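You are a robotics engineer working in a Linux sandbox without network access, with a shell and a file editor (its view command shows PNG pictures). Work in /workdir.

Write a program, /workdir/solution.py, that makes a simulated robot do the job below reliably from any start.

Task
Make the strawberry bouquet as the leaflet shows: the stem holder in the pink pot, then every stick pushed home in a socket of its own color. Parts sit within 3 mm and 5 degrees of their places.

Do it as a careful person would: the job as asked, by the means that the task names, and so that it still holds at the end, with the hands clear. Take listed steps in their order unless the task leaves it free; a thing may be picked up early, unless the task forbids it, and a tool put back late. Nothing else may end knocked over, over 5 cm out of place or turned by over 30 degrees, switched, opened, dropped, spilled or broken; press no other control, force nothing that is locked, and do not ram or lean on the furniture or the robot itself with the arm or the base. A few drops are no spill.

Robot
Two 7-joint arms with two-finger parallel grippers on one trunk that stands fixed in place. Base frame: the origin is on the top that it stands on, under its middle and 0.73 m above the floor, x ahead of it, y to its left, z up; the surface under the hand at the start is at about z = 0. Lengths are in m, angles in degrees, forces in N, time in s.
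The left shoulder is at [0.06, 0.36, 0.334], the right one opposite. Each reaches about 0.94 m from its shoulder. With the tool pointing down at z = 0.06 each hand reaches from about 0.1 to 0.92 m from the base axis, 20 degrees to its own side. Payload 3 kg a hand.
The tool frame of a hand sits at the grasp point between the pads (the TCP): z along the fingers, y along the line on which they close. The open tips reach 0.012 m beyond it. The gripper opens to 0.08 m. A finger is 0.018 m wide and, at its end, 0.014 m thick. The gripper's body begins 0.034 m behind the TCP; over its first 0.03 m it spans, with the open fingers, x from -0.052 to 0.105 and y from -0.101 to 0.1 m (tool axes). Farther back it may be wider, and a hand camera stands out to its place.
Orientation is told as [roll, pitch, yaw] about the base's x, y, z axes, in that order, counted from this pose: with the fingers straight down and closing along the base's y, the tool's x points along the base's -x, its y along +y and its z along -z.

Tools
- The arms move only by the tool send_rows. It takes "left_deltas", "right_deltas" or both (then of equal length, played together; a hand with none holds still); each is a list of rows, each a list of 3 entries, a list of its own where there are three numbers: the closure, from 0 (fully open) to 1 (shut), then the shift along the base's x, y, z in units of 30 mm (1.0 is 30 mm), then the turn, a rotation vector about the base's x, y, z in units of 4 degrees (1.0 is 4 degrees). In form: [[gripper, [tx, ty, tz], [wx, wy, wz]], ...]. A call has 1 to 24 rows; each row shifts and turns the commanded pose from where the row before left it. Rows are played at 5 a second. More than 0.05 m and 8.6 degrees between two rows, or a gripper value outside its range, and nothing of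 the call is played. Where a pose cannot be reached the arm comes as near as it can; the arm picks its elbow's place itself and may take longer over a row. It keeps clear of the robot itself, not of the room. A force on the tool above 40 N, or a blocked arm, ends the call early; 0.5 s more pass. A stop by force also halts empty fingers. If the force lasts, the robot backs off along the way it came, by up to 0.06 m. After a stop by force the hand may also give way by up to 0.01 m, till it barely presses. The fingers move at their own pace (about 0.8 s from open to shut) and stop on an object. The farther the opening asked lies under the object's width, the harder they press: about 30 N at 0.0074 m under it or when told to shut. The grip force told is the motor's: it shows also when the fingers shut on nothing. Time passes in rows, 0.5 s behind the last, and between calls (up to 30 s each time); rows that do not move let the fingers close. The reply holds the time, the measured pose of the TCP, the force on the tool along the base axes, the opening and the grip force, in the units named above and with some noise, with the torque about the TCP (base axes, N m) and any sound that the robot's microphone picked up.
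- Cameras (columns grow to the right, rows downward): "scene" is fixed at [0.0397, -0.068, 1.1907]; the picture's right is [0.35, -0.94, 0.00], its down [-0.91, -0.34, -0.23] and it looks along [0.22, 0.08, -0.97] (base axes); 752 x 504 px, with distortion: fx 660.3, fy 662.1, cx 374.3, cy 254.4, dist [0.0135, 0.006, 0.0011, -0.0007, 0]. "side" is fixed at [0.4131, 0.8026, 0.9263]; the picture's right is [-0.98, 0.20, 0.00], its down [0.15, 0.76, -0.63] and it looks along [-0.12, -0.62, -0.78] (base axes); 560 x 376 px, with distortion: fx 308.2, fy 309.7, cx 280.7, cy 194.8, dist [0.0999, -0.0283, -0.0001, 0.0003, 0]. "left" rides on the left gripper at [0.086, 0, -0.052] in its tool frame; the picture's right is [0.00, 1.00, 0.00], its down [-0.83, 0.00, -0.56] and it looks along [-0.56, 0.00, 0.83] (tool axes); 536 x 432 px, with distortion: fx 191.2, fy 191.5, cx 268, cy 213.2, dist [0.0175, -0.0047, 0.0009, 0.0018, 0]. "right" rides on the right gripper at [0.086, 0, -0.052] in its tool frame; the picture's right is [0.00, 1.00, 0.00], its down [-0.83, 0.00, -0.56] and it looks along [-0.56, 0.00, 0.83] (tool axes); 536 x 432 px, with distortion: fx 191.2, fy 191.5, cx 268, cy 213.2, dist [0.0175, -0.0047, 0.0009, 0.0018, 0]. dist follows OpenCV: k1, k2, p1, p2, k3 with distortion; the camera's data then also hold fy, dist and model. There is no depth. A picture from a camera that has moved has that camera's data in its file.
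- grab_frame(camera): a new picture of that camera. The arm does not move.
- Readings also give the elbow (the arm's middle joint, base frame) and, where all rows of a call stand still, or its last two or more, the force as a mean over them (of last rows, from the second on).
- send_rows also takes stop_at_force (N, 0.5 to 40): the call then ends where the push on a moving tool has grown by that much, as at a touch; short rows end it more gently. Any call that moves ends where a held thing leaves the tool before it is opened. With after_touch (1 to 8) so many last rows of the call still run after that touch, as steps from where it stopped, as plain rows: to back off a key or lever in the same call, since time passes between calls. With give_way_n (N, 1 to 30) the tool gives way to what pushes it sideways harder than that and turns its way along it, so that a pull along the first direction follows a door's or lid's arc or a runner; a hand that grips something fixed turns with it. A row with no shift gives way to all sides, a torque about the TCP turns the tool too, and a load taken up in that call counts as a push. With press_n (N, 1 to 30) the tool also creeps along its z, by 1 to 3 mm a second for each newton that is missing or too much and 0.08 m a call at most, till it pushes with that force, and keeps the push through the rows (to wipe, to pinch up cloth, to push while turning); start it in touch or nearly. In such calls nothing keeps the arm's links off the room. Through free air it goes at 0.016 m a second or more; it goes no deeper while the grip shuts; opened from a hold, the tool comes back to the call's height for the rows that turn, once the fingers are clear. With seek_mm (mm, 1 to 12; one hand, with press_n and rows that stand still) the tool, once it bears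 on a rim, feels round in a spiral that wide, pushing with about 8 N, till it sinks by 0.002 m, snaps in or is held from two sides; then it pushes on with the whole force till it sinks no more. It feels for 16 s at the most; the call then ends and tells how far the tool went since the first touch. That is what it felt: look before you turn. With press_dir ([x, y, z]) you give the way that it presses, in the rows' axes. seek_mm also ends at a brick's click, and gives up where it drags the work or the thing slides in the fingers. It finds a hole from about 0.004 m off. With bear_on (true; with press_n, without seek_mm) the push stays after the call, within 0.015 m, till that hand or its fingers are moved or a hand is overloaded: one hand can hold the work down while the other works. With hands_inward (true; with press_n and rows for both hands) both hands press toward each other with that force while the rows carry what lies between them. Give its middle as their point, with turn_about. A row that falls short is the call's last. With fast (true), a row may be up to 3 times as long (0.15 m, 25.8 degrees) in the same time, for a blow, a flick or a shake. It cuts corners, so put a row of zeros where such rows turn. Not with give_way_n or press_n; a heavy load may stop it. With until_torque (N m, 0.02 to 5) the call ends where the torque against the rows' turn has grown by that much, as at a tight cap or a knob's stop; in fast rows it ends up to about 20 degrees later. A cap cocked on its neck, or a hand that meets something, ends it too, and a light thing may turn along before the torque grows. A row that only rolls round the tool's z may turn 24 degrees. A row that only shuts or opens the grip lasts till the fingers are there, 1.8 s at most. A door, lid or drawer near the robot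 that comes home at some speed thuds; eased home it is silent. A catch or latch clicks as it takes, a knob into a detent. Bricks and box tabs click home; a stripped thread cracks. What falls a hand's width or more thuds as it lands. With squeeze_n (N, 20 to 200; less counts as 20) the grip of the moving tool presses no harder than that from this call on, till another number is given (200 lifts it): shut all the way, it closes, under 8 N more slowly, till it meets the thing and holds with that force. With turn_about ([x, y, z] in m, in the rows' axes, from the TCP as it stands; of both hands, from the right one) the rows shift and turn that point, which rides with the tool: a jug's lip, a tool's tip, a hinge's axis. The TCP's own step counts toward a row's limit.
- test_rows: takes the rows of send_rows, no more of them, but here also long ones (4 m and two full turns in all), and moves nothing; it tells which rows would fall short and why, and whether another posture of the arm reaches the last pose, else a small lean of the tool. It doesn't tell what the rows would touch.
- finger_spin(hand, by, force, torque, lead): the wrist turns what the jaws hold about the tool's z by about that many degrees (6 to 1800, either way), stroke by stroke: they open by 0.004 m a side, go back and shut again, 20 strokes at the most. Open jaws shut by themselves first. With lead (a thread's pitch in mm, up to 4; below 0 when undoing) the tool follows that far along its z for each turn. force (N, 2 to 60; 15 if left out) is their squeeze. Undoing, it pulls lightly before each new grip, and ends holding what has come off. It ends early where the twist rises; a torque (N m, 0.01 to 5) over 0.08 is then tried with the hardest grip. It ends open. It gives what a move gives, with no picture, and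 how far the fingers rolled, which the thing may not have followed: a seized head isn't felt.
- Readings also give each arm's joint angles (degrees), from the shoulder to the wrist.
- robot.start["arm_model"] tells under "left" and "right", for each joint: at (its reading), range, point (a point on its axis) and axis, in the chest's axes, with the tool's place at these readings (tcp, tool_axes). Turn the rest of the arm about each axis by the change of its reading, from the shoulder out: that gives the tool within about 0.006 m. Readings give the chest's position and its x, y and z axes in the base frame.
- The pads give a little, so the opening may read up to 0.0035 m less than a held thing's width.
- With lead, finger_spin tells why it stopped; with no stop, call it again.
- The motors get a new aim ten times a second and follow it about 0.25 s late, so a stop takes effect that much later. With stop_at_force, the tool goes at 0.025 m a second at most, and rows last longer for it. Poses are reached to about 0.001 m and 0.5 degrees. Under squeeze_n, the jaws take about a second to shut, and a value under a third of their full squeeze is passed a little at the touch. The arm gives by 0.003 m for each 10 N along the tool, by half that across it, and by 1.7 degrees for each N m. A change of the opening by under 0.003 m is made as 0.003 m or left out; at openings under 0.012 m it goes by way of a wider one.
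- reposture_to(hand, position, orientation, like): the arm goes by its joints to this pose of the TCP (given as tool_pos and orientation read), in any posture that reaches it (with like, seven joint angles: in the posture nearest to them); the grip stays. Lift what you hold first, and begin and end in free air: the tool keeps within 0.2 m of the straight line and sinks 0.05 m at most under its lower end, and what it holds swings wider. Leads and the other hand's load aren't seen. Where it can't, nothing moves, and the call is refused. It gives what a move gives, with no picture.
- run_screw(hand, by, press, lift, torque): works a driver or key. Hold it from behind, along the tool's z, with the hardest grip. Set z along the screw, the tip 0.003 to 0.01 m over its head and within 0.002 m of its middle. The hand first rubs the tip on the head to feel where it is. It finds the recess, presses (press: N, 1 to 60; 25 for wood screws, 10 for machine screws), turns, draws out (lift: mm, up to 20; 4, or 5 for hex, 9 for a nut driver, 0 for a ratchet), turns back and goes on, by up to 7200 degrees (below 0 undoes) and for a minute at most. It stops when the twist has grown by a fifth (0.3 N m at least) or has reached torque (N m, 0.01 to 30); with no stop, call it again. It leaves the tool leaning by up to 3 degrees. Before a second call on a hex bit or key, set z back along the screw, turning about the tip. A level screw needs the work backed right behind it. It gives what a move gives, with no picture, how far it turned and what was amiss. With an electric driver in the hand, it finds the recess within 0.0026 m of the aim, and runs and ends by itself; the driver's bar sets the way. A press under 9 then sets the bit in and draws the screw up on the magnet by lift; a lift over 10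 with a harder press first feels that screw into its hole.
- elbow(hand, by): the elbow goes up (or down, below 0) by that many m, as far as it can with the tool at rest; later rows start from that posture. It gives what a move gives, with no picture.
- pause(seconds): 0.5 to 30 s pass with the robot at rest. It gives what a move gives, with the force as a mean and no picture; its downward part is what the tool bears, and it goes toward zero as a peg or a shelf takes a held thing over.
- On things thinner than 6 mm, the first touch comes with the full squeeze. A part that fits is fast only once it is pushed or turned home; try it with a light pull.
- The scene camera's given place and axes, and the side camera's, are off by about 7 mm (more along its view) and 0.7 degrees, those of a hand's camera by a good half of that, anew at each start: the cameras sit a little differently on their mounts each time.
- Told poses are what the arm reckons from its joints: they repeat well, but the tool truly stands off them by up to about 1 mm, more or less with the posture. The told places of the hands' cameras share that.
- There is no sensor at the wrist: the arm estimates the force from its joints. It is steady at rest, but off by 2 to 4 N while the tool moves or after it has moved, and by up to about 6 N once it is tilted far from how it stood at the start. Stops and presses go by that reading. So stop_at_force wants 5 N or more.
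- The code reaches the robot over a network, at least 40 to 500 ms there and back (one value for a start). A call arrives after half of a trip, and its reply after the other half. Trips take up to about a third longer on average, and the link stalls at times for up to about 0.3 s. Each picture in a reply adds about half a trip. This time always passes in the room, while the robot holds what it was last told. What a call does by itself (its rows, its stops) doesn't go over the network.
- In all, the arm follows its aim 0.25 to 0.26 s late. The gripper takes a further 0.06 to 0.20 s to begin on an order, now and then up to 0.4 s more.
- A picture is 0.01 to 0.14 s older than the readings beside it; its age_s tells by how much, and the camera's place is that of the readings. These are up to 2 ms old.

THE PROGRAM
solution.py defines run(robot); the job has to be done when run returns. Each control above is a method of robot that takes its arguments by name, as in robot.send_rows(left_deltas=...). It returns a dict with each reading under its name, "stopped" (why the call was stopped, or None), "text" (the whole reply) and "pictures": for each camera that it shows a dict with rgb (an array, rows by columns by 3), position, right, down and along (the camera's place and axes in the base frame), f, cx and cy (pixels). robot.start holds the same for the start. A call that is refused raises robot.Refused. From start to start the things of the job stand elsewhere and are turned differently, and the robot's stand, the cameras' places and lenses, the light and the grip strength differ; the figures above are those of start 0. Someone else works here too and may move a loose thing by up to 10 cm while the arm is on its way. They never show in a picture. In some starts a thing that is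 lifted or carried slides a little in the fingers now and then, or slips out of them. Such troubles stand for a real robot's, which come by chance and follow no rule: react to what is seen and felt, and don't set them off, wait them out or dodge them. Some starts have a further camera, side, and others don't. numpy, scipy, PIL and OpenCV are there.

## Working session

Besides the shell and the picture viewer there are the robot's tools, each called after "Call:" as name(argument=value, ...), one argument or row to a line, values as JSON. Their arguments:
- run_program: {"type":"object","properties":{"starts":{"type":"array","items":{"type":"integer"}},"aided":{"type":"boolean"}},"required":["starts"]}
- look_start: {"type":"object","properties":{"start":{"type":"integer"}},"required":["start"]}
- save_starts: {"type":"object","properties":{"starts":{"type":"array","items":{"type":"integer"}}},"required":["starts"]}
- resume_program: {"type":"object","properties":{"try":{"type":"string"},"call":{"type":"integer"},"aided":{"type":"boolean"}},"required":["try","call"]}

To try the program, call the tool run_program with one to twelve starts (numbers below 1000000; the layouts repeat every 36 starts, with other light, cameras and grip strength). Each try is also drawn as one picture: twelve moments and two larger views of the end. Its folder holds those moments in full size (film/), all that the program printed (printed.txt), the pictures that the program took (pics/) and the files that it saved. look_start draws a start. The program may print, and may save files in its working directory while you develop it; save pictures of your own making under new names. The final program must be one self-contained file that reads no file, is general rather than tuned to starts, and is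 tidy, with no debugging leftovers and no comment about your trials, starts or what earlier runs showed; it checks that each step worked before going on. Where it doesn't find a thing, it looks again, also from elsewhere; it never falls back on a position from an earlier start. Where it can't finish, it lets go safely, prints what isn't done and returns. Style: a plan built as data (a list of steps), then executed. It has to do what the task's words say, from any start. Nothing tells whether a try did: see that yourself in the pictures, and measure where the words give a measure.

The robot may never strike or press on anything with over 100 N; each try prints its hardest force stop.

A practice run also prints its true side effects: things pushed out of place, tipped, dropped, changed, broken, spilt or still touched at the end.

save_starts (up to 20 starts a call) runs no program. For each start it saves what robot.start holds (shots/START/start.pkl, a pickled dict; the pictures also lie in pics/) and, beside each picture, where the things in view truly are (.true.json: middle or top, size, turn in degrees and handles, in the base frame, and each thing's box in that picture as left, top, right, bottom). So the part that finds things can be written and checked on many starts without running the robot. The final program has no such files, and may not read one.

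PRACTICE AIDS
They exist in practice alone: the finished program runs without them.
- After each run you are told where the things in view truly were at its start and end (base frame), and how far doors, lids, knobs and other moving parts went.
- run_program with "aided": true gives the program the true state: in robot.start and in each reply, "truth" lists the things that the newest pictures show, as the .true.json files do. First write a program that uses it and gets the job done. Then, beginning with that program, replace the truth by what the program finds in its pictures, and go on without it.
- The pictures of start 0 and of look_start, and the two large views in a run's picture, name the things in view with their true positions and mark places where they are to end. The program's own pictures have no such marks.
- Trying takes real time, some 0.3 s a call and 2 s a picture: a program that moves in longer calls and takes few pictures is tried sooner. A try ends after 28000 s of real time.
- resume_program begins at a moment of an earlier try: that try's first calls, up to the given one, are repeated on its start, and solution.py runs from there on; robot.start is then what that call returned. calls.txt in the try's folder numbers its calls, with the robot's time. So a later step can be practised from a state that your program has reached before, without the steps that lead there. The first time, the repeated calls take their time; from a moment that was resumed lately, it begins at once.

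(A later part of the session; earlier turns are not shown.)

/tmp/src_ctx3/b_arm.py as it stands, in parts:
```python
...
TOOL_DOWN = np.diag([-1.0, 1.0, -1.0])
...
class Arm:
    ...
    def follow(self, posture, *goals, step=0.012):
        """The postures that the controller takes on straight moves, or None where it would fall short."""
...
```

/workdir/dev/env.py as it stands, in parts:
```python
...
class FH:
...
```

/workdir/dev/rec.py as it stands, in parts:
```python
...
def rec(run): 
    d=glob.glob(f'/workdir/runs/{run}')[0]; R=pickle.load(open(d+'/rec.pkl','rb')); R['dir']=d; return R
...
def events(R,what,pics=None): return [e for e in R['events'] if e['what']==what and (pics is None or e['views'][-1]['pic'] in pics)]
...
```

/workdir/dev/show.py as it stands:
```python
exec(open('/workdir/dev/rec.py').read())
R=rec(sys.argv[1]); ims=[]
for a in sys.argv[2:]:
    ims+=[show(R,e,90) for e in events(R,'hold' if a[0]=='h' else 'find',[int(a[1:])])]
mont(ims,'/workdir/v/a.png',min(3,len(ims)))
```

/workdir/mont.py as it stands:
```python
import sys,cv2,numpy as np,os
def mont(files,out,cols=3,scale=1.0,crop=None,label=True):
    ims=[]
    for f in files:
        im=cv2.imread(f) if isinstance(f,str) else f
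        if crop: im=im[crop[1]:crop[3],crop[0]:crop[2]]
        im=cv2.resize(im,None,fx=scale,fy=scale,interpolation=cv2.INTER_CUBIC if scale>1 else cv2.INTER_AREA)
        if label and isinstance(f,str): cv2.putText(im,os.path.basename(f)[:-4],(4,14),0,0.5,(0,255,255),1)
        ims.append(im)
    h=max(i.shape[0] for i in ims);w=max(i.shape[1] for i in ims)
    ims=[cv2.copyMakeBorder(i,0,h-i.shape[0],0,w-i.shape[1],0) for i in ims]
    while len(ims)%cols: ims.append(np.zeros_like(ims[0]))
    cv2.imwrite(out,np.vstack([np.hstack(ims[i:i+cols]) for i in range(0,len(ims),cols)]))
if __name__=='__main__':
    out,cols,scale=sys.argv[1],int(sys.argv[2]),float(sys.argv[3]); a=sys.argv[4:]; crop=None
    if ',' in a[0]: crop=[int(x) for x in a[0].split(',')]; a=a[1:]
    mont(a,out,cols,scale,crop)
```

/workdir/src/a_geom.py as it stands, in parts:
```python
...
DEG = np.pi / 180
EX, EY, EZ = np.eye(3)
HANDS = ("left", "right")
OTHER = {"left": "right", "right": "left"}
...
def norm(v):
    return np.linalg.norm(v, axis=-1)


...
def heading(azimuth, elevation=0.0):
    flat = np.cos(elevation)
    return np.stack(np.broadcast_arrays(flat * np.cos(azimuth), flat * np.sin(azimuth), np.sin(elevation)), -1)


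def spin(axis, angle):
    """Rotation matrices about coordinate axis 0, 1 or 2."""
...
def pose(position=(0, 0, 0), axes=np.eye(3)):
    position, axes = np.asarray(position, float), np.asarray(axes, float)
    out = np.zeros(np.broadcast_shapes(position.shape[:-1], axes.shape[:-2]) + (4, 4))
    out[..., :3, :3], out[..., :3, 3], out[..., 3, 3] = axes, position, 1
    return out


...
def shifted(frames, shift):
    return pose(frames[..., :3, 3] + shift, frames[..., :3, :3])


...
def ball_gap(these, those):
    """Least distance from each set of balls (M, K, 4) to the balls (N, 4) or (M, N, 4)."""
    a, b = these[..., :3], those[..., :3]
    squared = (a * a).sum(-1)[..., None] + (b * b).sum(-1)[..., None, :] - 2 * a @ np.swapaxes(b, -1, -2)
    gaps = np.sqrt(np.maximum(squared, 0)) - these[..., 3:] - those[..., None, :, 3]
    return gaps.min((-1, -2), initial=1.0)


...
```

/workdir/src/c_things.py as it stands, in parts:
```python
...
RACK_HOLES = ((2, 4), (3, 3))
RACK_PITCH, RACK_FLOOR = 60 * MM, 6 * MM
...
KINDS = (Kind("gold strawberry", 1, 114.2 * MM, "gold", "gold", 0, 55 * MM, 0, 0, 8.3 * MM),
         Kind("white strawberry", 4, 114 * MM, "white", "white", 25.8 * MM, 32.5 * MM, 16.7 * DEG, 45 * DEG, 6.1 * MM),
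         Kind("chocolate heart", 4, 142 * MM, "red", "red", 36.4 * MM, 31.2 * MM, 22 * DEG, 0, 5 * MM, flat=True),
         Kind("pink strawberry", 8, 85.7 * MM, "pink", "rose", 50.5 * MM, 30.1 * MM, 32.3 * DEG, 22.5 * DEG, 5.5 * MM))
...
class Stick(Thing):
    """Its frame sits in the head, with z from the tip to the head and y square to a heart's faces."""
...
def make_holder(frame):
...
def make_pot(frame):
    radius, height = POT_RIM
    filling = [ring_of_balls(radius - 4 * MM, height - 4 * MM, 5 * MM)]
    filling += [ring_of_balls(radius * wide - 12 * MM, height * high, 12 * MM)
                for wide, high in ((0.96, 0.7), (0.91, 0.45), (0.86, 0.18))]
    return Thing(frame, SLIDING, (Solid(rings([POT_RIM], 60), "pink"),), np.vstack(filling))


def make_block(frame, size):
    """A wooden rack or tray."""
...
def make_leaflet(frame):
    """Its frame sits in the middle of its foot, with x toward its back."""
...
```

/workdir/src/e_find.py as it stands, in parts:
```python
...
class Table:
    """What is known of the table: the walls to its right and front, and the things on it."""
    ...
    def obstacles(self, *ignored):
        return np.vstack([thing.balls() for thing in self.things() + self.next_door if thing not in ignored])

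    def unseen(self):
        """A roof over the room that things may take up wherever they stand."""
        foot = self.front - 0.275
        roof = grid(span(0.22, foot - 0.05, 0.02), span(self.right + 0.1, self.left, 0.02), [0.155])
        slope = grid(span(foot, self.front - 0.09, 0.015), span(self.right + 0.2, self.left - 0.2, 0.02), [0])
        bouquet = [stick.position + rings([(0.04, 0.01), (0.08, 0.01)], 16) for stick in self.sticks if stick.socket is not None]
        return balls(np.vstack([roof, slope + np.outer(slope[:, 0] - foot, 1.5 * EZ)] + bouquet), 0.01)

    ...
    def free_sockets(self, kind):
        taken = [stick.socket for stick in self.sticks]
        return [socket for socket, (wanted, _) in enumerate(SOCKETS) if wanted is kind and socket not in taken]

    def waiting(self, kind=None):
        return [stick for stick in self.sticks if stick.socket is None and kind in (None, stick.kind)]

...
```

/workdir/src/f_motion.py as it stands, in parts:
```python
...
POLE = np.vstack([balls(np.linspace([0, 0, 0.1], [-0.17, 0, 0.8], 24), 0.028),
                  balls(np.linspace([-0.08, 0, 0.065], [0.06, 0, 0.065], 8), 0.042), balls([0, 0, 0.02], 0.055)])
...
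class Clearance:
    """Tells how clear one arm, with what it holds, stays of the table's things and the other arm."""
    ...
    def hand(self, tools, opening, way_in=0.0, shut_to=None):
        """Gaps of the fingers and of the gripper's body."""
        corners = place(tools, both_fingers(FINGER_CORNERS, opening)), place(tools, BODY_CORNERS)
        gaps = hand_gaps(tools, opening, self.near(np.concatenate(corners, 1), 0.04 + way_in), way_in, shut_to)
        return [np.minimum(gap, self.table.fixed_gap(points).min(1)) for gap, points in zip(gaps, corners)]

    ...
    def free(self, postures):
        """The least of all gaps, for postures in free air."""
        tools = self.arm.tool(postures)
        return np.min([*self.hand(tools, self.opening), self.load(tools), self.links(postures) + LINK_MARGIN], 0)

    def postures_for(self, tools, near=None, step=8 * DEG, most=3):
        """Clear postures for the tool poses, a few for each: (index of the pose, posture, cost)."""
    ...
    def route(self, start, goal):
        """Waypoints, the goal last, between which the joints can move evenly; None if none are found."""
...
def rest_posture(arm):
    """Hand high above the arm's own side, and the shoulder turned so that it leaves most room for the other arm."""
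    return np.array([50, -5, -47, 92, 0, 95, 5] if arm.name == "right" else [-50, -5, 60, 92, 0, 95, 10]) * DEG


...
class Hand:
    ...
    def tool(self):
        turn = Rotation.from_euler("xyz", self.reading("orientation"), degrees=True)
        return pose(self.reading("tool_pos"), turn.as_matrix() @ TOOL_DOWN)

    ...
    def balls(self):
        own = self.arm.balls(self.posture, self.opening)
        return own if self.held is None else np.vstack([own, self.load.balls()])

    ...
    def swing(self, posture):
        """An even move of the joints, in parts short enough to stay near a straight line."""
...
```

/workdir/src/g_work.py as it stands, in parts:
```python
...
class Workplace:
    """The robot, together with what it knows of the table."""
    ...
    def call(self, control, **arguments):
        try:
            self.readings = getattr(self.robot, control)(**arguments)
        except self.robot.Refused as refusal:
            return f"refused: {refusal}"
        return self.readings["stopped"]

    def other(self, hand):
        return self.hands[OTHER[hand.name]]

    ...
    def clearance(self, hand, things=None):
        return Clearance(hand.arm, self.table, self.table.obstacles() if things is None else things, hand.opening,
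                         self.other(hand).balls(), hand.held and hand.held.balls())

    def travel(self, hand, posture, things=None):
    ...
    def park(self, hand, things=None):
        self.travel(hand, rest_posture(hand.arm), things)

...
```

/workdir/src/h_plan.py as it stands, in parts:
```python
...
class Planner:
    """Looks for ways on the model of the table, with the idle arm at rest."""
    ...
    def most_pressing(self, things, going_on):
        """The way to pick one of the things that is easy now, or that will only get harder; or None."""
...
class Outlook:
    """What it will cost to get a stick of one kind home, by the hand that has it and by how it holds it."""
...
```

```bash
cd /workdir && cut -c1-170 runs/013_start6/log.txt | sed 's/  */ /g'
```

```text
 46.5 SURVEY pics 1-14 sticks 17 loose 8 planted 0 seated False
 60 GRASP left holder [0.448 0.11 0] set [0 0 0 0 0 0 0] cost 0.9 exit 1 call 39
Setback: the left hand was held up: the arm took another posture.
 110.2 SURVEY pics 15-28 sticks 17 loose 8 planted 0 seated False
 124.1 GRASP left holder [0.448 0.11 0] set [0 0 0 0 0 0 0] cost 0.1 exit 1 call 79
 128.6 see#29 holder ok sup [0.6 0.6] [0.66 0.6] d [-0.1 0.4 0] err [-0.7 0.3 -0.5]
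 131.4 see#30 holder ok sup [0.53 0.6] [0.55 0.6] d [0 0.2 0] err [-0.6 0.6 -0.5]
 134.4 shut 13.9 of 16.0
 139.6 hold#31 holder ok n 1 sup [0.58 0.6] at [0.6 0.4 44.5] axis [-0 0.2 -57] open 13.9 err [-1.3 0.5 1.8]
 142.8 hold#32 holder ok n 2 sup [0.59 0.6] at [0.5 0.4 44.7] axis [-0.1 0.1 -57] open 13.9 err [-1.2 0.6 1.3]
 142.8 see#32 pot ok sup [0.72 0.6] [0.75 0.6] d [-0.1 0.1 -0] err [-1.3 -0.5 -0]
 142.8 SET DOWN [0.322 -0.037 0.095] call 91
 147.5 touch short 4.9 F [-1 0.6 1]
 173.1 see#37 holder ok sup [0.26 0.6] [0.49 0.6] d [-2.6 -1 0] err [-1.6 -0.3 -0.5]
 176.6 GRASP left gold [0.328 -0.291 0.12] set [0 10 270 0 4 0 8] cost 0.6 exit 1 call 111
 184.3 see#38 gold ok sup [0.49 0.34] [0.5 0.39] d [-0 0.3 0] err [-0.4 -0.3 -0.1] tilt 0
 186.9 see#39 gold ok sup [0.54 0.37] [0.56 0.51] d [-0 0.3 0] err [-0.4 -0 -0.1] tilt 0
 190.2 shut 32.3 of 35.0
 195.9 hold#40 gold ok n 1 sup [0.54 0.47] at [0.6 0.3 3.8] tip [23.2 1.3 115.7] open 32.3 err [-2.2 -0.1 -0.5] tilt 1
 195.9 INSERT left 0 cost 0 call 122
 199.2 hold#41 gold ok n 2 sup [0.56 0.68] at [1.1 0.7 3.8] tip [22.7 1.2 115.9] open 32.3 err [-1.7 0.4 -0.9] tilt -0
 199.2 see#41 holder ok sup [0.56 0.6] [0.59 0.6] d [0 0.2 0] err [-1.6 -0.1 -0.5]
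 201.6 hold#42 gold ok n 3 sup [0.57 0.77] at [1.5 0.7 3.7] tip [22.9 1.3 115.9] open 32.3 err [-1 0.6 0] tilt -1
 201.6 see#42 holder ok sup [0.49 0.6] [0.52 0.6] d [-0 0.2 0] err [-1.6 0.1 -0.5]
 204.9 touch short 4.4 F [-0.6 0.3 1.3]
 209.8 see#43 gold ok sup [0.2 0.24] [0.75 0.44] d [-0.3 5.9 -0] err [-1.7 0.9 -0.5] tilt 1
 214.5 GRASP left white [0.269 -0.292 0.12] set [0 -10 225 0 4 0 8] cost 0.6 exit 1 call 134
 217.2 see#44 white ok sup [0.37 0.48] [0.38 0.48] d [0 0 0.1] err [-1.1 -0.5 0.2] tilt -0
 219.7 see#45 white ok sup [0.41 0.28] [0.44 0.27] d [0 0.2 0.1] err [-1.1 -0.4 0.2] tilt -0
 223.4 shut 32.6 of 35.0
 228.4 hold#46 white ok n 1 sup [0.46 0.7] at [-0 0.2 3.4] tip [-18.1 -0.4 116] open 32.6 err [-1 0.7 -0.9] tilt 1
 228.4 INSERT left 4 cost 0 call 143
 234 hold#47 white ok n 2 sup [0.56 0.61] at [-0 0.5 3.5] tip [-18 -0.3 116] open 32.6 err [-1.8 0.4 -0.9] tilt 1
 234 see#47 holder ok sup [0.69 0.6] [0.71 0.6] d [0.1 0.2 0] err [-1.6 -0.7 -0.5]
 236.5 hold#48 white ok n 3 sup [0.56 0.69] at [-0 0.5 3.4] tip [-18 -0.1 115.9] open 32.6 err [-1.3 0.1 -0.8] tilt 1
 236.5 see#48 holder ok sup [0.67 0.6] [0.69 0.6] d [0.1 0.1 0] err [-1.5 -0.6 -0.5]
 239.8 touch short 3.1 F [0.3 0.3 2.1]
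 244.1 see#49 white ok sup [0.23 0.2] [0.63 0.48] d [-5.1 -0.5 -1.5] err [-2.1 -0 0.2] tilt -1
 247.8 GRASP left white [0.272 -0.353 0.119] set [0 -10 210 0 4 0 8] cost 0.7 exit 1 call 156
 254.1 see#50 white ok sup [0.42 0.35] [0.43 0.35] d [0 0.1 0] err [-0.7 -1 -0.1] tilt 0
 256.6 see#51 white ok sup [0.34 0.43] [0.36 0.44] d [-0 0.1 0.1] err [-0.7 -0.9 0] tilt 0
 260 shut 33 of 35.0
 263.9 hold#52 white ok n 1 sup [0.58 0.68] at [0.5 0.1 3.4] tip [-17.5 -1.4 116] open 33 err [-1 0.7 -0.5] tilt -1
 263.9 INSERT left 1 cost 0 call 167
 271 hold#53 white ok n 2 sup [0.73 0.68] at [0.4 0.5 3] tip [-17.3 -1.4 115.6] open 33 err [-0.7 0.6 -0.7] tilt 1
 271 see#53 holder ok sup [0.61 0.6] [0.64 0.6] d [-0.1 0.3 0] err [-1.6 -0.3 -0.5]
 273.5 hold#54 white ok n 3 sup [0.73 0.69] at [0.3 0.6 2.9] tip [-17.3 -1.5 115.5] open 33 err [-0.5 -0 -0.4] tilt 1
 273.5 see#54 holder ok sup [0.71 0.6] [0.7 0.6] d [0.2 0.1 0] err [-1.4 -0.1 -0.5]
 276.9 touch short 4.5 F [0.6 1.7 2.4]
 281.2 see#55 white ok sup [0.2 0.51] [0.62 0.41] d [1.2 -4.6 -1.5] err [-0.4 0.8 0.2] tilt -1
 284.2 GRASP left white [0.17 -0.191 0.016] set [70 90 180 0 2 0 9] cost 4.3 exit 1 call 180
 290.6 see#56 white ok sup [0.45 0.26] [0.46 0.35] d [0 0.2 -0.1] err [-1.2 -1.1 0.9] tilt -0
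 293.4 see#57 white ok sup [0.33 0.58] [0.34 0.65] d [-0 0.1 0.1] err [-1.2 -1 0.8] tilt -0
 297.4 shut 2.7 of 4.0
 302.6 hold#58 white ok n 1 sup [0.6 0.76] at [-70.1 -0.5 1.3] tip [43.8 0.5 4] open 2.7 err [-2.8 -0.5 -0] tilt -1
 307 hold#59 white ok n 2 sup [0.6 0.51] at [-70.2 -0.1 1.4] tip [43.8 0.6 4] open 2.7 err [-1.8 -0.3 1.3] tilt -1
 307 GRASP right white [0.386 -0.057 0.343] set [0 30 150 0 4 0 8] cost 1 exit None call 196
 312.2 see#60 white ok sup [0.37 0.22] [0.67 0.49] d [-0.7 -2.1 3.2] err [-1.5 -1.4 3] tilt -2
 314.7 see#61 white ok sup [0.37 0.43] [0.63 0.47] d [0.2 0.6 -1.1] err [-1.5 -0.4 2.4] tilt -1
 318.4 shut 32.3 of 35.0
 327.3 hold#62 white ok n 1 sup [0.52 0.8] at [-2 -1.4 4.6] tip [55.5 -2.3 103] open 32.3 err [-1.5 -0.4 0.8] tilt -0
 327.3 INSERT right 2 cost 0 call 210
 337.9 hold#63 white ok n 1 sup [0.39 0.45] at [-0 -0.2 3.3] tip [73.5 -5 90.3] open 32.3 err [7.1 -0.4 -0.1] tilt -9
 337.9 see#63 holder ok sup [0.22 0.6] [0.52 0.6] d [-4.2 -2.3 0] err [-5.7 -1.4 -0.5]
 338.9 INSERT right 2 cost 0.1 call 217
 340.7 hold#64 white ok n 1 sup [0.29 0.51] at [-0 -1.4 3.5] tip [72.6 -2.3 91.4] open 32.3 err [6.2 -1.2 -1.4] tilt -8
 340.7 see#64 holder ok sup [0.43 0.6] [0.44 0.6] d [-0.1 0.2 0] err [-5.8 -1.2 -0.5]
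 343.2 touch short 8.5 F [1.8 1.4 -1.1]
Setback: the stick met something on its way to the socket.
 344.9 hold#65 white ok n 2 sup [0.31 0.33] at [0.2 -1.4 3.5] tip [73.1 -2.5 91.1] open 32.3 err [9.9 -1.2 -3.6] tilt -14
 395.9 SURVEY pics 66-79 sticks 16 loose 7 planted 3 seated True
 395.9 INSERT right 2 cost 0.1 call 265
 411.2 hold#80 white NOT SEEN n 2 sup [0.19 0.23] at [0.2 -1.4 3.5] tip [73.1 -2.5 91.1] open 32.3 err [4.1 9.8 -4.2] tilt -13
 411.2 see#80 holder ok sup [0.2 0.6] [0.43 0.6] d [-0.4 -5.6 0] err [-1.8 -5.8 -0.5]
 413.6 hold#81 white ok n 1 sup [0.36 0.39] at [1.2 0.5 3.4] tip [76.2 -5.1 89.1] open 32.3 err [4.4 10.6 -4.4] tilt -15
 413.6 see#81 holder ok sup [0.41 0.6] [0.42 0.6] d [-0 -0.4 0] err [-1.8 -6.2 -0.5]
 420.9 see#82 white ok sup [0.14 0.16] [0.12 0.59] d [-12.5 5.7 -3.5] err [19.6 45.7 -1.1] tilt 2
 428 GRASP left white [0.391 -0.181 0.016] set [109 107 -126 -4 2 -0 7] cost 6.2 exit 1 call 278
 434.9 see#83 white ok sup [0.38 0.58] [0.38 0.74] d [0.2 0.2 -0.1] err [-0.5 -0.9 0.6] tilt 0
 437.7 see#84 white ok sup [0.52 0.73] [0.52 0.76] d [-0.2 0.1 0.1] err [-0.7 -0.7 0.6] tilt -0
 441.5 shut 3.1 of 4.0
 446.5 hold#85 white ok n 1 sup [0.52 0.49] at [-93.7 -7.6 43] tip [16.2 1.1 14.1] open 3.1 err [-11 -1 -10.2] tilt -2
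 453 hold#86 white ok n 2 sup [0.51 0.37] at [-93.7 -7.6 43] tip [16.2 1 14.2] open 3.1 err [-11.3 1.6 -10] tilt -5
 453 GRASP right white [0.317 -0.09 0.395] set [0 30 270 0 4 0 8] cost 0.9 exit None call 294
 456.6 see#87 white NOT SEEN sup [0.1 0.12] [0.1 0.12] d [0 0 0] err [-11.6 2.2 -10.5] tilt -4
Setback: a thing is not where it was seen.
 460.8 hold#88 white ok n 3 sup [0.51 0.38] at [-93.7 -7.7 43] tip [16.2 1 14.1] open 3.1 err [-11.6 2 -10] tilt -5
 518.9 SURVEY pics 89-102 sticks 16 loose 7 planted 3 seated True
 533.6 hold#103 white ok n 3 sup [0.48 0.35] at [-93.8 -7.7 43] tip [16.2 1 14.1] open 3.1 err [1.2 6.6 -12.1] tilt -3
 533.6 GRASP right white [0.472 0.04 0.383] set [0 30 210 0 4 0 8] cost 0.8 exit None call 353
 538.2 see#104 white ok sup [0.14 0.22] [0.26 0.85] d [2.1 -6 -0.3] err [2.2 3.5 -12.7] tilt -3
 540.8 see#105 white ok sup [0.13 0.47] [0.42 0.86] d [-2.5 -4.1 6.5] err [-0.5 -0.7 -8.2] tilt -6
Setback: a thing has moved.
 547.8 hold#106 white ok n 3 sup [0.48 0.36] at [-93.8 -7.7 43] tip [16.2 1.1 14.1] open 3.1 err [1.4 7.5 -12.1] tilt -3
 608.1 SURVEY pics 107-120 sticks 16 loose 7 planted 3 seated True
 622.8 hold#121 white ok n 3 sup [0.54 0.38] at [-93.8 -7.7 43] tip [16.2 1.1 14.1] open 3.1 err [-11.2 3.2 -10.2] tilt -6
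 622.8 GRASP right white [0.42 0.025 0.291] set [0 40 270 0 4 0 8] cost 0.6 exit None call 414
 626 see#122 white ok sup [0.07 0.11] [0.33 0.87] d [14.2 -4.4 0.5] err [4.3 -0.4 -8.1] tilt -4
Setback: a thing has moved.
 630.2 hold#123 white ok n 3 sup [0.54 0.38] at [-93.8 -7.7 43] tip [16.2 1.1 14.1] open 3.1 err [-11.3 3.2 -10.2] tilt -6
Setback: the left hand was held up: the arm took another posture.
left: [('plant_stick' 'white strawberry') ('plant_stick' 'white strawberry') ('make_room' 'chocolate heart') ('plant_stick' 'chocolate heart') ('plant_stick' 'ch
```

```bash
cd /workdir && ls runs/013_start6 && sed -n 1,12p runs/013_start6/calls.txt | cut -c1-200 && grep -i -n "refus" runs/013_start0/calls.txt | head -5 | cut -c1-400; grep -n "stop:" runs/013_start[013]/log.txt | cut -c1-250 | head; cat dev/env.py | head -50
```

```text
calls.txt
film
film.png
log.txt
pics
printed.txt
rec.pkl
solution.py
1 2.9 s reposture_to
2 5.1 s reposture_to
3 8.5 s reposture_to
4 8.5 s grab_frame
5 11.0 s reposture_to
6 11.1 s grab_frame
7 12.8 s reposture_to
8 12.9 s grab_frame
9 14.2 s reposture_to
10 16.1 s reposture_to
11 16.2 s grab_frame
12 18.1 s reposture_to
runs/013_start0/log.txt:70: 406.7    stop: refused: it found no way there; nothing moved
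runs/013_start0/log.txt:74: 492    stop: refused: it found no way there; nothing moved
runs/013_start0/log.txt:78: 571.9    stop: refused: it found no way there; nothing moved
runs/013_start0/log.txt:83: 684.6    stop: refused: it found no way there; nothing moved
runs/013_start1/log.txt:25: 160.2    stop: refused: it found no way there; nothing moved
runs/013_start1/log.txt:29: 231.2    stop: refused: it found no way there; nothing moved
runs/013_start1/log.txt:33: 304    stop: refused: it found no way there; nothing moved
runs/013_start1/log.txt:37: 375    stop: refused: it found no way there; nothing moved
runs/013_start1/log.txt:42: 469.7    stop: refused: it found no way there; nothing moved
import sys,time,pickle,glob; sys.path.insert(0,'/workdir')
from lib0 import truth
from mont import mont
for _f in sorted(glob.glob('/workdir/src/*.py')): exec(compile(open(_f).read(),_f,'exec'))
np.set_printoptions(precision=3,suppress=True,linewidth=170)
def survey_views(k):
    st,out=pickle.load(open(f'/workdir/data/{k}.pkl','rb'))
    cams={h:Camera() for h in('left','right','scene','side')}; V=[]
    arms={h:Arm(h,st) for h in HANDS}
    for h,p,r in out:
        v=View(p,cams[h]); v.rgb=cv2.undistort(p['rgb'],v.lens,p['dist']); v.name=h
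        if h in HANDS:
            v.hide_gripper(v.told@invert(CAMERA_MOUNT),r[h+'_opening'])
            for a in arms.values():
                b=a.balls(np.array(r[a.name+'_joint angles'])*DEG*a.sense,.08)
                v.paint_balls(v.open,b if a.name!=h else b[:15])
            v.paint_balls(v.open,POLE)
        V.append(v)
    return st,[v for v in V if v.name in HANDS],cams,[v for v in V if v.name not in HANDS]
def draw(v,things,scale=2,reach=2,gain=1.3):
    im=cv2.resize(np.clip(v.rgb[...,::-1]*gain*(.6+.4*v.open[...,None]),0,255).astype('u1'),None,fx=scale,fy=scale,interpolation=cv2.INTER_CUBIC)
    for t in things:
        S=sight(v,t,reach);P,N,o,tr=[np.concatenate([getattr(x,a) for x in S]) for a in('points','normals','offsets','trust')]; px=v.project(place(t.frame,P))[0]
        for p,n,oo,x in zip(px,N,o,tr):
            q=np.clip((p+.5)*scale-.5,-999,9999).round().astype(int)
            cv2.circle(im,(int(q[0]),int(q[1])),1 if scale>1.5 else 0,(0,255,0) if x>.5 and abs(oo)<1 else (0,255,255) if x>.5 else (255,60,0),-1)
    return im
def load_table(k):
    d=pickle.load(open(f'/workdir/data/T{k}.pkl','rb')); T=Table(*d['walls'])
    T.pot=make_pot(d['pot']);T.holder=make_holder(d['holder']);T.leaflet=make_leaflet(d['leaflet'])
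    T.racks=[make_block(f,np.array(h)*RACK_PITCH) for f,h in zip(d['racks'],RACK_HOLES)]
    T.sticks=[Stick(KINDS[i],f,r) for i,f,r in d['sticks']]
    return T
def top_map(T,extra=(),s=520,label=''):
    im=np.full((int(.68*s),int(1.25*s),3),(150,180,150),'u1')
    def px(p): return int((.68-p[1])*s),int((.72-p[0])*s)
    col={'gold':(0,200,230),'white':(255,255,255),'red':(0,0,200),'pink':(200,150,255)}
    B=[(b,(60,100,150)) for t in T.racks+T.next_door[:1] for b in t.balls()]+[(b,(120,120,120)) for t in(T.leaflet,T.next_door[1]) for b in t.balls()]+[(b,(170,130,220)) for b in T.pot.balls()]+[(b,(30,120,30)) for b in T.holder.balls()]+[(b,col[t.kind.colour]) for t in T.sticks for b in t.balls()]+[(b,(90,40,40)) for b in extra]
    for b,c in sorted(B,key=lambda x:x[0][2]+x[0][3]): cv2.circle(im,px(b),max(1,int(b[3]*s)),c,-1)
    cv2.putText(im,label,(4,20),0,.7,(0,0,0),2)
    return im
from lib0 import load
class FH:
    def __init__(s,name,st): s.name=name; s.arm=Arm(name,st); s.posture=rest_posture(s.arm); s.held=None; s.opening=.08
def fake_hands(k):
    st=load(k); return {h:FH(h,st) for h in HANDS}
```

```bash
cd /workdir && python3 dev/show.py 013_start6 h62 h63 f63 h64 h81 f81
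```

```text
(no output)
```

View /workdir/v/a.png

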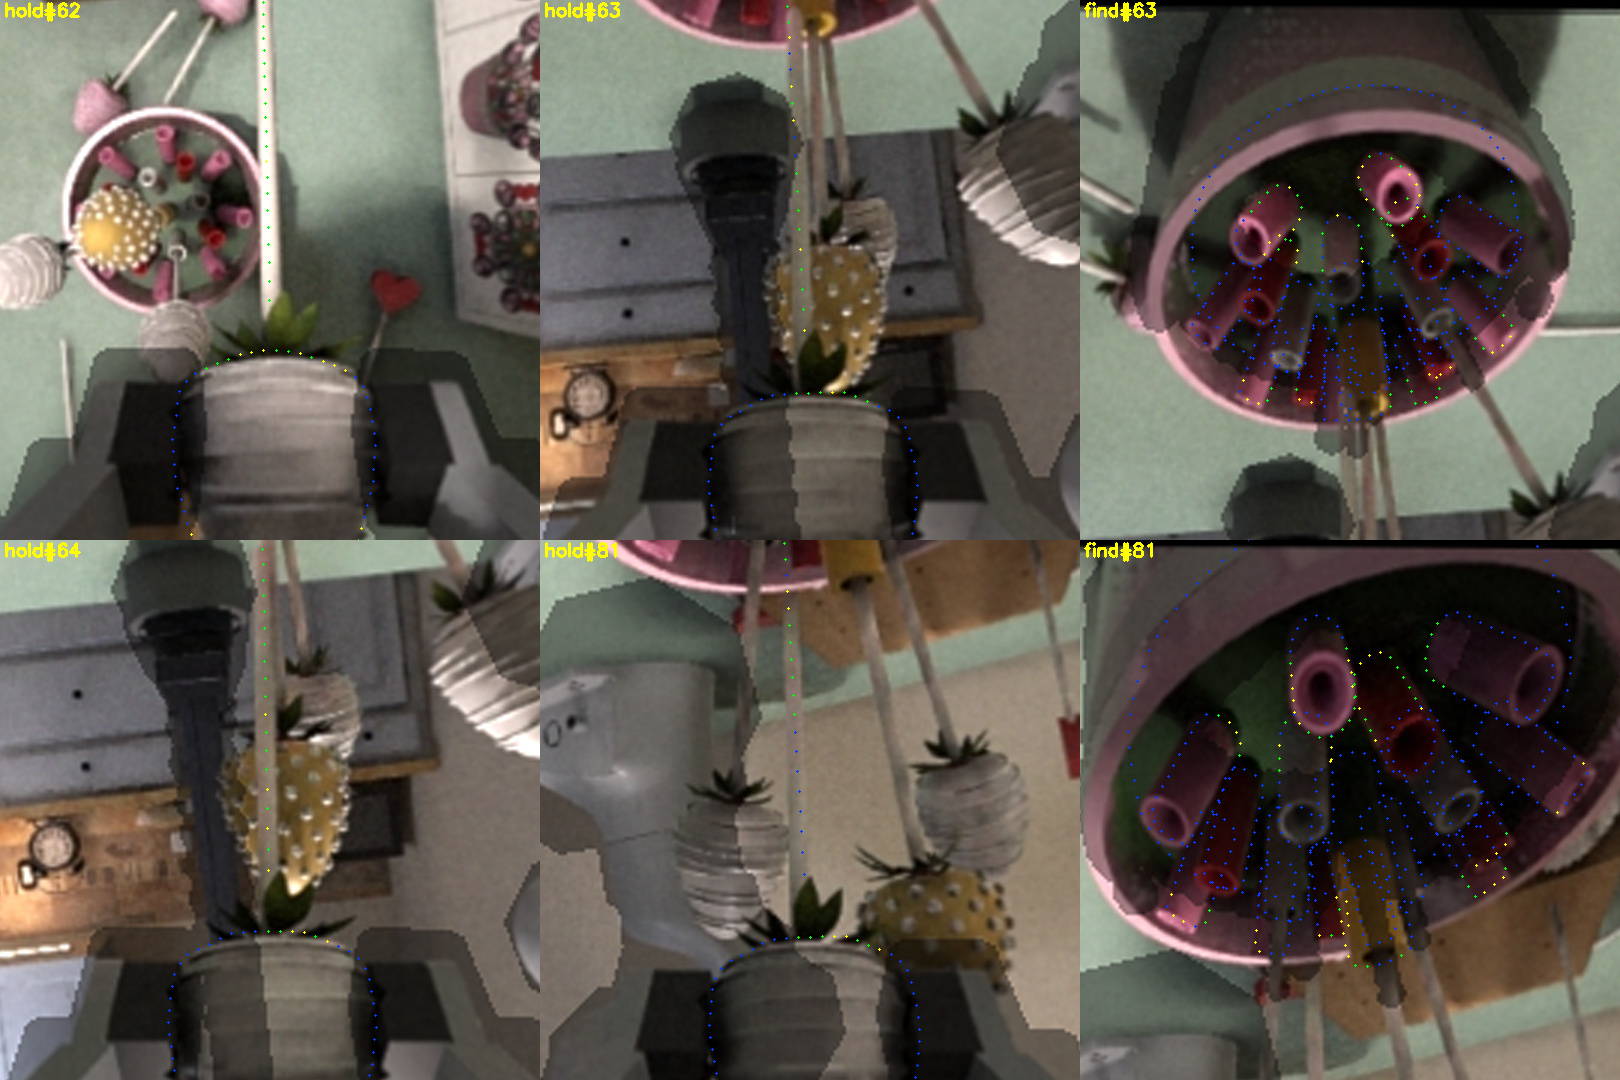

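```bash
cd /workdir && cat > /tmp/c1.py <<'E'
exec(open('/workdir/dev/rec.py').read())
for run in ['013_start6','013_start0','013_start3']:
    R=rec(run); S=[e for e in R['events'] if e['what']=='survey']
    print(run)
    for s in S:
        print(' survey',s['pics'],*[(h,np.round(s['cams'][h][0][:3,3]*1e3,1),np.round(Rotation.from_matrix(s['cams'][h][0][:3,:3]).as_rotvec()/DEG,2)) for h in HANDS])
R=rec('013_start6'); e=events(R,'find',[63])[0]
print([x for x in e['truth'] if x['name'] in('stem holder','pink pot')])
E
python3 /tmp/c1.py
```

```text
013_start6
 survey (1, 14) ('left', array([-0.1, -4.4, -0.7]), array([-0.35, -0.03, -0.39])) ('right', array([-4.7,  3.3, -1.3]), array([ 0.12, -0.13, -0.06]))
 survey (15, 28) ('left', array([-0. , -4.2, -0.5]), array([-0.35, -0.04, -0.38])) ('right', array([-4.7,  3.5, -1.4]), array([ 0.1 , -0.14, -0.1 ]))
 survey (66, 79) ('left', array([-0.2, -5.1, -0.6]), array([-0.5 , -0.03, -0.37])) ('right', array([-4.7,  3.3, -1.1]), array([ 0.02, -0.08, -0.06]))
 survey (89, 102) ('left', array([ 0.1, -4.5, -0.7]), array([-0.42, -0.  , -0.33])) ('right', array([-4.5,  3.9, -1. ]), array([ 0.17, -0.1 , -0.09]))
 survey (107, 120) ('left', array([ 0.4, -4.7, -0.8]), array([-0.46, -0.01, -0.35])) ('right', array([-4.2,  3.9, -1.1]), array([ 0.03, -0.11, -0.04]))
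013_start0
 survey (1, 14) ('left', array([-1.3,  2. ,  7.6]), array([ 0.37, -0.22, -0.28])) ('right', array([0.2, 1.6, 2.8]), array([0.09, 0.13, 0.35]))
 survey (20, 33) ('left', array([-0.3,  1.9,  7.2]), array([ 0.28, -0.28, -0.24])) ('right', array([0.1, 1.9, 2.5]), array([0.04, 0.14, 0.37]))
 survey (65, 78) ('left', array([-1.2,  2.5,  8. ]), array([ 0.3 , -0.29, -0.22])) ('right', array([-0.1,  1.9,  3. ]), array([0.03, 0.15, 0.37]))
 survey (79, 92) ('left', array([-1. ,  2.3,  7.8]), array([ 0.25, -0.26, -0.21])) ('right', array([0. , 1.8, 3.1]), array([0.03, 0.14, 0.43]))
 survey (100, 113) ('left', array([-1.6,  2. ,  7.8]), array([ 0.24, -0.25, -0.2 ])) ('right', array([0. , 1.7, 3.1]), array([0.02, 0.14, 0.39]))
013_start3
 survey (1, 14) ('left', array([-0.8, -1.4, -0.8]), array([-0.12,  0.35,  0.06])) ('right', array([ 1.6,  2.7, -2.7]), array([-0.42,  0.54,  0.07]))
 survey (15, 28) ('left', array([-0.5, -1.2, -0.9]), array([-0.14,  0.29,  0.13])) ('right', array([ 1.4,  2. , -2.9]), array([-0.5 ,  0.53,  0.09]))
 survey (36, 49) ('left', array([-1.2, -1.9, -0.3]), array([-0.22,  0.32,  0.14])) ('right', array([ 1.4,  2.4, -2.3]), array([-0.41,  0.59,  0.06]))
 survey (82, 95) ('left', array([-1.4, -1.8, -0.6]), array([-0.3 ,  0.34,  0.15])) ('right', array([ 1.4,  2. , -2.6]), array([-0.54,  0.55,  0.07]))
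 survey (102, 115) ('left', array([-0. , -1.7, -0.7]), array([-0.25,  0.27,  0.09])) ('right', array([ 1.1,  2.7, -2.7]), array([-0.5 ,  0.56,  0.  ]))
 survey (119, 132) ('left', array([-0.6, -1.7, -0.5]), array([-0.27,  0.27,  0.14])) ('right', array([ 1.7,  2.5, -2.9]), array([-0.49,  0.51,  0.05]))
[{'name': 'pink pot', 'centre': [0.324, -0.036, 0.038], 'size': [0.132, 0.13, 0.076], 'yaw': -85.0, 'tilt': 0, 'foot_top_z': [0.0, 0.076]}, {'name': 'stem holder', 'centre': [0.323, -0.037, 0.078], 'size': [0.109, 0.109, 0.055], 'yaw': 150.0, 'tilt': 0, 'foot_top_z': [0.05, 0.105]}]
```

```bash
cd /workdir && sed -n 20,30p runs/013_start1/log.txt | cut -c1-150; sed -n 66,72p runs/013_start0/log.txt | cut -c1-150; cat >> dev/rec.py <<'E'
def table_of(e):
    T=Table(*e['walls']); T.pot=make_pot(e['pot']); T.holder=make_holder(e['holder']) if e['holder'] is not None else None; T.leaflet=make_leaflet(e['leaflet'])
    T.racks=[make_block(f,np.array(h)*RACK_PITCH) for f,h in zip(e['racks'],RACK_HOLES)]; T.sticks=[Stick(KINDS[i],f,r,s) for i,f,r,s in e['sticks']]; return T
def readings(R,n):
    return next(rep for c,kw,rep in R['calls'][:n][::-1] if c!='grab_frame')
E
cat > /tmp/c2.py <<'E'
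exec(open('/workdir/dev/rec.py').read())
R=rec('013_start1'); e=events(R,'survey')[1]; T=table_of(e); r=readings(R,e['calls'])
H={h:FH(h,R['start']) for h in HANDS}
for h in HANDS: H[h].posture=np.array(r[h+'_joint angles'])*DEG*H[h].arm.sense; print(h,H[h].posture/DEG)
P=Planner(T,H,[]); kind=KINDS[0] if T.free_sockets(KINDS[0]) else KINDS[1]; O=Outlook(P,kind); w=P.most_pressing(T.waiting(kind),O.going_on)
print(kind.name,w.hand.name,w.tool[:3,3],w.posture/DEG)
o=H[OTHER[w.hand.name]]; ob=o.arm.balls(o.posture,.08); C=Clearance(w.hand.arm,T,T.obstacles(),.05,ob); route=C.route(w.hand.posture,w.posture)
q=w.hand.posture
for p in route:
    Q=np.linspace(q,p,11); q=p; print(np.round(p/DEG))
    for x in Q:
        b=w.hand.arm.balls(x,.05); D=norm(b[:,None,:3]-ob[:,:3])-b[:,3:]-ob[:,3]; i,j=np.unravel_index(D.argmin(),D.shape)
        print('  ',np.round(w.hand.arm.tool(x)[:3,3],2),'other %.0f (%d,%d) pole %.0f'%(D.min()*1e3,i,j,ball_gap(b[None,3:],POLE)[0]*1e3))
E
python3 /tmp/c2.py; for c in 66 67 68 69 70 71 72; do sed -n ${c}p runs/013_start1/calls.txt; done
```

```text
 146.8     hold#28 gold ok n 1 sup [0.35 0.81] at [-4.1 -1 4.2] tip [55.3 -1.3 101.7] open 32.6 err [-4.9 -0.3 -0.8] tilt -2
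 146.8     see#28 holder ok sup [0.36 0.6] [0.36 0.6] d [-0 -0.1 0] err [-0.1 -1.1 -0.5]
 150.5     touch short 4.8 F [-0.3 2.3 1.4]
 155.2     see#29 gold ok sup [0.49 0.65] [0.57 0.68] d [0.2 -0.6 -0] err [-2 -0.5 -0.5] tilt -2
 160.2   GRASP left white [0.274 -0.352 0.12] set [0 -10 240 0 4 0 8] cost 0.8 exit 1 call 97
 160.2    stop: refused: it found no way there; nothing moved
Setback: the left hand was held up: refused: it found no way there; nothing moved.
 212.9 SURVEY pics 30-43 sticks 17 loose 7 planted 1 seated True
 226.5   GRASP left white [0.274 -0.352 0.12] set [0 -10 240 0 4 0 8] cost 0.8 exit 1 call 138
 231.2    stop: refused: it found no way there; nothing moved
Setback: the left hand was held up: refused: it found no way there; nothing moved.
 389.4     see#63 holder ok sup [0.61 0.6] [0.61 0.6] d [0 -0 0] err [0.5 -0.3 -0.5]
 393.9     touch short 4.8 F [0 1.6 1.5]
 399     see#64 white ok sup [0.21 0.31] [0.54 0.24] d [3.2 -3.5 -1.4] err [0.3 0.1 0.3] tilt -1
 402.7   GRASP left white [0.274 -0.353 0.12] set [0 -30 225 0 4 0 8] cost 0.9 exit 1 call 217
 406.7    stop: refused: it found no way there; nothing moved
Setback: the left hand was held up: refused: it found no way there; nothing moved.
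 474.9 SURVEY pics 65-78 sticks 17 loose 5 planted 3 seated True
left [-45.7  -4.3  56.3  91.9  -0.9  95.1  10.6]
right [ 46.3  -4.7 -43.7  92.1   0.6  94.9   4.7]
white strawberry left [ 0.274 -0.352  0.122] [-66.07   39.243 -11.413  84.231  16.842  52.479 125.64 ]
[-38. -22. -18. 115.  -7.  64. 124.]
   [0.57 0.46 0.53] other 498 (8,8) pole 227
   [0.58 0.4  0.53] other 497 (8,8) pole 227
   [0.58 0.34 0.53] other 477 (24,24) pole 227
   [0.58 0.28 0.53] other 431 (24,23) pole 226
   [0.56 0.22 0.54] other 385 (24,23) pole 226
   [0.54 0.16 0.55] other 344 (24,23) pole 225
   [0.51 0.1  0.55] other 306 (49,49) pole 225
   [0.47 0.05 0.56] other 239 (49,50) pole 224
   [0.42 0.   0.56] other 180 (51,23) pole 224
   [ 0.37 -0.04  0.56] other 143 (51,22) pole 223
   [ 0.32 -0.08  0.55] other 138 (51,21) pole 191
[-66.  39. -11.  84.  17.  52. 126.]
   [ 0.32 -0.08  0.55] other 138 (51,21) pole 191
   [ 0.33 -0.11  0.53] other 116 (51,21) pole 199
   [ 0.33 -0.14  0.51] other 103 (60,21) pole 206
   [ 0.34 -0.17  0.48] other 94 (60,21) pole 212
   [ 0.34 -0.2   0.45] other 91 (28,21) pole 217
   [ 0.33 -0.23  0.42] other 77 (28,21) pole 211
   [ 0.33 -0.26  0.38] other 81 (28,20) pole 198
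   [ 0.32 -0.29  0.33] other 88 (28,14) pole 184
   [ 0.3  -0.31  0.29] other 67 (49,6) pole 168
   [ 0.28 -0.33  0.24] other 37 (51,6) pole 152
   [ 0.26 -0.35  0.19] other 10 (60,6) pole 134
66 106.6 s reposture_to
67 108.6 s reposture_to
68 110.6 s reposture_to
69 110.8 s grab_frame
70 113.5 s reposture_to
71 113.6 s grab_frame
72 115.7 s reposture_to
```

```bash
cd /workdir && cat build.sh && cat > dev/ex5.py <<'E'

def run(robot):
    W = Workplace(robot); L, Rr = W.hands['left'], W.hands['right']
    rng = np.random.default_rng(1)
    def go(h, q):
        tool = h.arm.tool(q); turn = Rotation.from_matrix(tool[:3, :3] @ TOOL_DOWN).as_euler("xyz", degrees=True)
        return W.call("reposture_to", hand=h.name, position=tool[:3, 3].tolist(), orientation=turn.tolist(), like=(q / DEG * h.arm.sense).tolist())
    for h in (L, Rr): h.swing(rest_posture(h.arm))
    roof = W.table.unseen()
    def gaps(h, q):
        o = W.other(h); ob = o.balls(); b = h.arm.balls(q, .08)
        D = norm(b[:, None, :3] - ob[:, :3]) - b[:, 3:] - ob[:, 3]; D[:8] = 1; i, j = np.unravel_index(D.argmin(), D.shape)
        E = norm(b[22:, None, :3] - b[:12, :3]) - b[22:, 3:] - b[:12, 3]; k, l = np.unravel_index(E.argmin(), E.shape)
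        return D.min(), (i, j), E.min(), (k + 22, l), ball_gap(b[None, 8:], POLE)[0]
    for n in range(14):
        h = L if n % 2 == 0 else Rr; own = n >= 8
        base = (h if own else W.other(h)).arm.shoulder
        W.park(W.other(h), roof)
        for _ in range(300):
            d = heading(rng.uniform(-.2, 1.2) * -np.sign(base[1]))
            tool = pose(base * [1, 1, 0] + d * .36 + EZ * rng.uniform(.2, .27), spin(2, rng.uniform(0, 7)) @ spin(1, rng.uniform(0, .4)) @ spin(2, rng.uniform(0, 7)) @ TOOL_DOWN)
            C = W.clearance(h, roof); i, Q, c = C.postures_for(tool[None])
            if not len(Q) or C.free(Q[[c.argmin()]])[0] < .02: continue
            trail = [Q[c.argmin()]]
            while True:
                t = h.arm.follow(trail[-1], shifted(h.arm.tool(trail[-1]), -d * .008))
                if t is None or min(gaps(h, t[-1])[::2]) < .001: break
                trail.append(t[-1])
            g = gaps(h, trail[-1])
            if g[2 if own else 0] < .012 and C.route(h.posture, trail[0]) is not None: break
        else:
            print(n, 'none'); continue
        try: W.travel(h, trail[0], roof)
        except Setback as e: print(n, e)
        last = None
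        for q in trail:
            g = gaps(h, q)
            if min(g[0], g[2]) > .07: continue
            r = go(h, q)
            if r: print(n, h.name, 'own' if own else 'other', 'ok %s' % last, 'refused %.0f %s own %.0f %s pole %.0f' % (g[0] * 1e3, tuple(map(int, g[1])), g[2] * 1e3, tuple(map(int, g[3])), g[4] * 1e3), r[9:40]); break
            last = round(min(g[0], g[2]) * 1e3)
        else: print(n, h.name, 'own' if own else 'other', 'all ok', last, tuple(map(int, g[3 if own else 1])))
        go(h, trail[0])
E
bash build.sh dev/ex5.py
```

```text
cd /workdir; cat src/*.py $@ > solution.py; python3 -m py_compile solution.py && wc -l solution.py
2257 solution.py
```

Call:
run_program(
  starts=[1],
  aided=true,
)

```text
start 1: the program crashed; ended at 105 s after 71 calls; force stops 0; side effects: none; picture: runs/014_start1/film.png
truly, at the start (base frame, m): pink pot middle [0.256, -0.033, 0.038], turned 61.0 degrees; stem holder middle [0.452, 0.095, 0.028], turned -87.0 degrees; gold strawberry skewer middle [0.329, -0.288, 0.077], turned 121.0 degrees; white strawberry skewer middle [0.329, -0.178, 0.026], turned 161.0 degrees; white strawberry skewer middle [0.2, -0.252, 0.022], turned 11.0 degrees; white strawberry skewer middle [0.272, -0.351, 0.077], turned -60.0 degrees; white strawberry skewer middle [0.226, -0.165, 0.022], turned -51.0 degrees; pink strawberry skewer middle [0.27, 0.33, 0.063], turned -114.0 degrees; pink strawberry skewer middle [0.272, 0.271, 0.063], turned -98.0 degrees; pink strawberry skewer middle [0.27, 0.211, 0.063], turned 148.0 degrees; pink strawberry skewer middle [0.236, 0.103, 0.021], turned 90.0 degrees; pink strawberry skewer middle [0.33, 0.331, 0.063], turned 131.0 degrees; pink strawberry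 skewer middle [0.489, 0.296, 0.023], turned -11.0 degrees; pink strawberry skewer middle [0.33, 0.211, 0.063], turned -84.0 degrees; pink strawberry skewer middle [0.36, 0.1, 0.023], turned -54.0 degrees; chocolate heart pick middle [0.331, -0.348, 0.084], turned 92.0 degrees
truly, at the end (base frame, m): pink pot middle [0.256, -0.033, 0.038], turned 61.0 degrees; stem holder middle [0.452, 0.095, 0.028], turned -87.0 degrees; gold strawberry skewer middle [0.329, -0.288, 0.077], turned 121.0 degrees; white strawberry skewer middle [0.329, -0.178, 0.026], turned 161.0 degrees; white strawberry skewer middle [0.2, -0.252, 0.022], turned 11.0 degrees; white strawberry skewer middle [0.272, -0.351, 0.077], turned -60.0 degrees; white strawberry skewer middle [0.226, -0.165, 0.022], turned -51.0 degrees; pink strawberry skewer middle [0.27, 0.33, 0.063], turned -114.0 degrees; pink strawberry skewer middle [0.272, 0.271, 0.063], turned -98.0 degrees; pink strawberry skewer middle [0.27, 0.211, 0.063], turned 148.0 degrees; pink strawberry skewer middle [0.236, 0.103, 0.021], turned 90.0 degrees; pink strawberry skewer middle [0.33, 0.331, 0.063], turned 131.0 degrees; pink strawberry skewer middle [0.489, 0.296, 0.023], turned -11.0 degrees; pink strawberry skewer middle [0.33, 0.211, 0.063], turned -84.0 degrees; pink strawberry skewer middle [0.36, 0.1, 0.023], turned -54.0 degrees; chocolate heart pick middle [0.331, -0.348, 0.084], turned 92.0 degrees
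0 left other ok 12 refused 4 (49, 6) own 318 (22, 11) pole 154 it found no way there; nothing 
1 right other ok 16 refused 8 (33, 6) own 326 (22, 11) pole 147 it found no way there; nothing 
2 left other all ok 3 (53, 7)
3 right other ok 18 refused 12 (32, 5) own 312 (22, 11) pole 176 it found no way there; nothing 
4 the left hand was held up: the arm took another posture
4 left other all ok 2 (29, 9)
Traceback (most recent call last):
  File "solution.py", line 2232, in run
    W.park(W.other(h), roof)
    ~~~~~~^^^^^^^^^^^^^^^^^^
  File "solution.py", line 1347, in park
    self.travel(hand, rest_posture(hand.arm), things)
    ~~~~~~~~~~~^^^^^^^^^^^^^^^^^^^^^^^^^^^^^^^^^^^^^^
  File "solution.py", line 1344, in travel
    raise Setback(f"the {hand.name} hand was held up: {stopped}")
<run_path>.Setback: the left hand was held up: the arm took another posture
```

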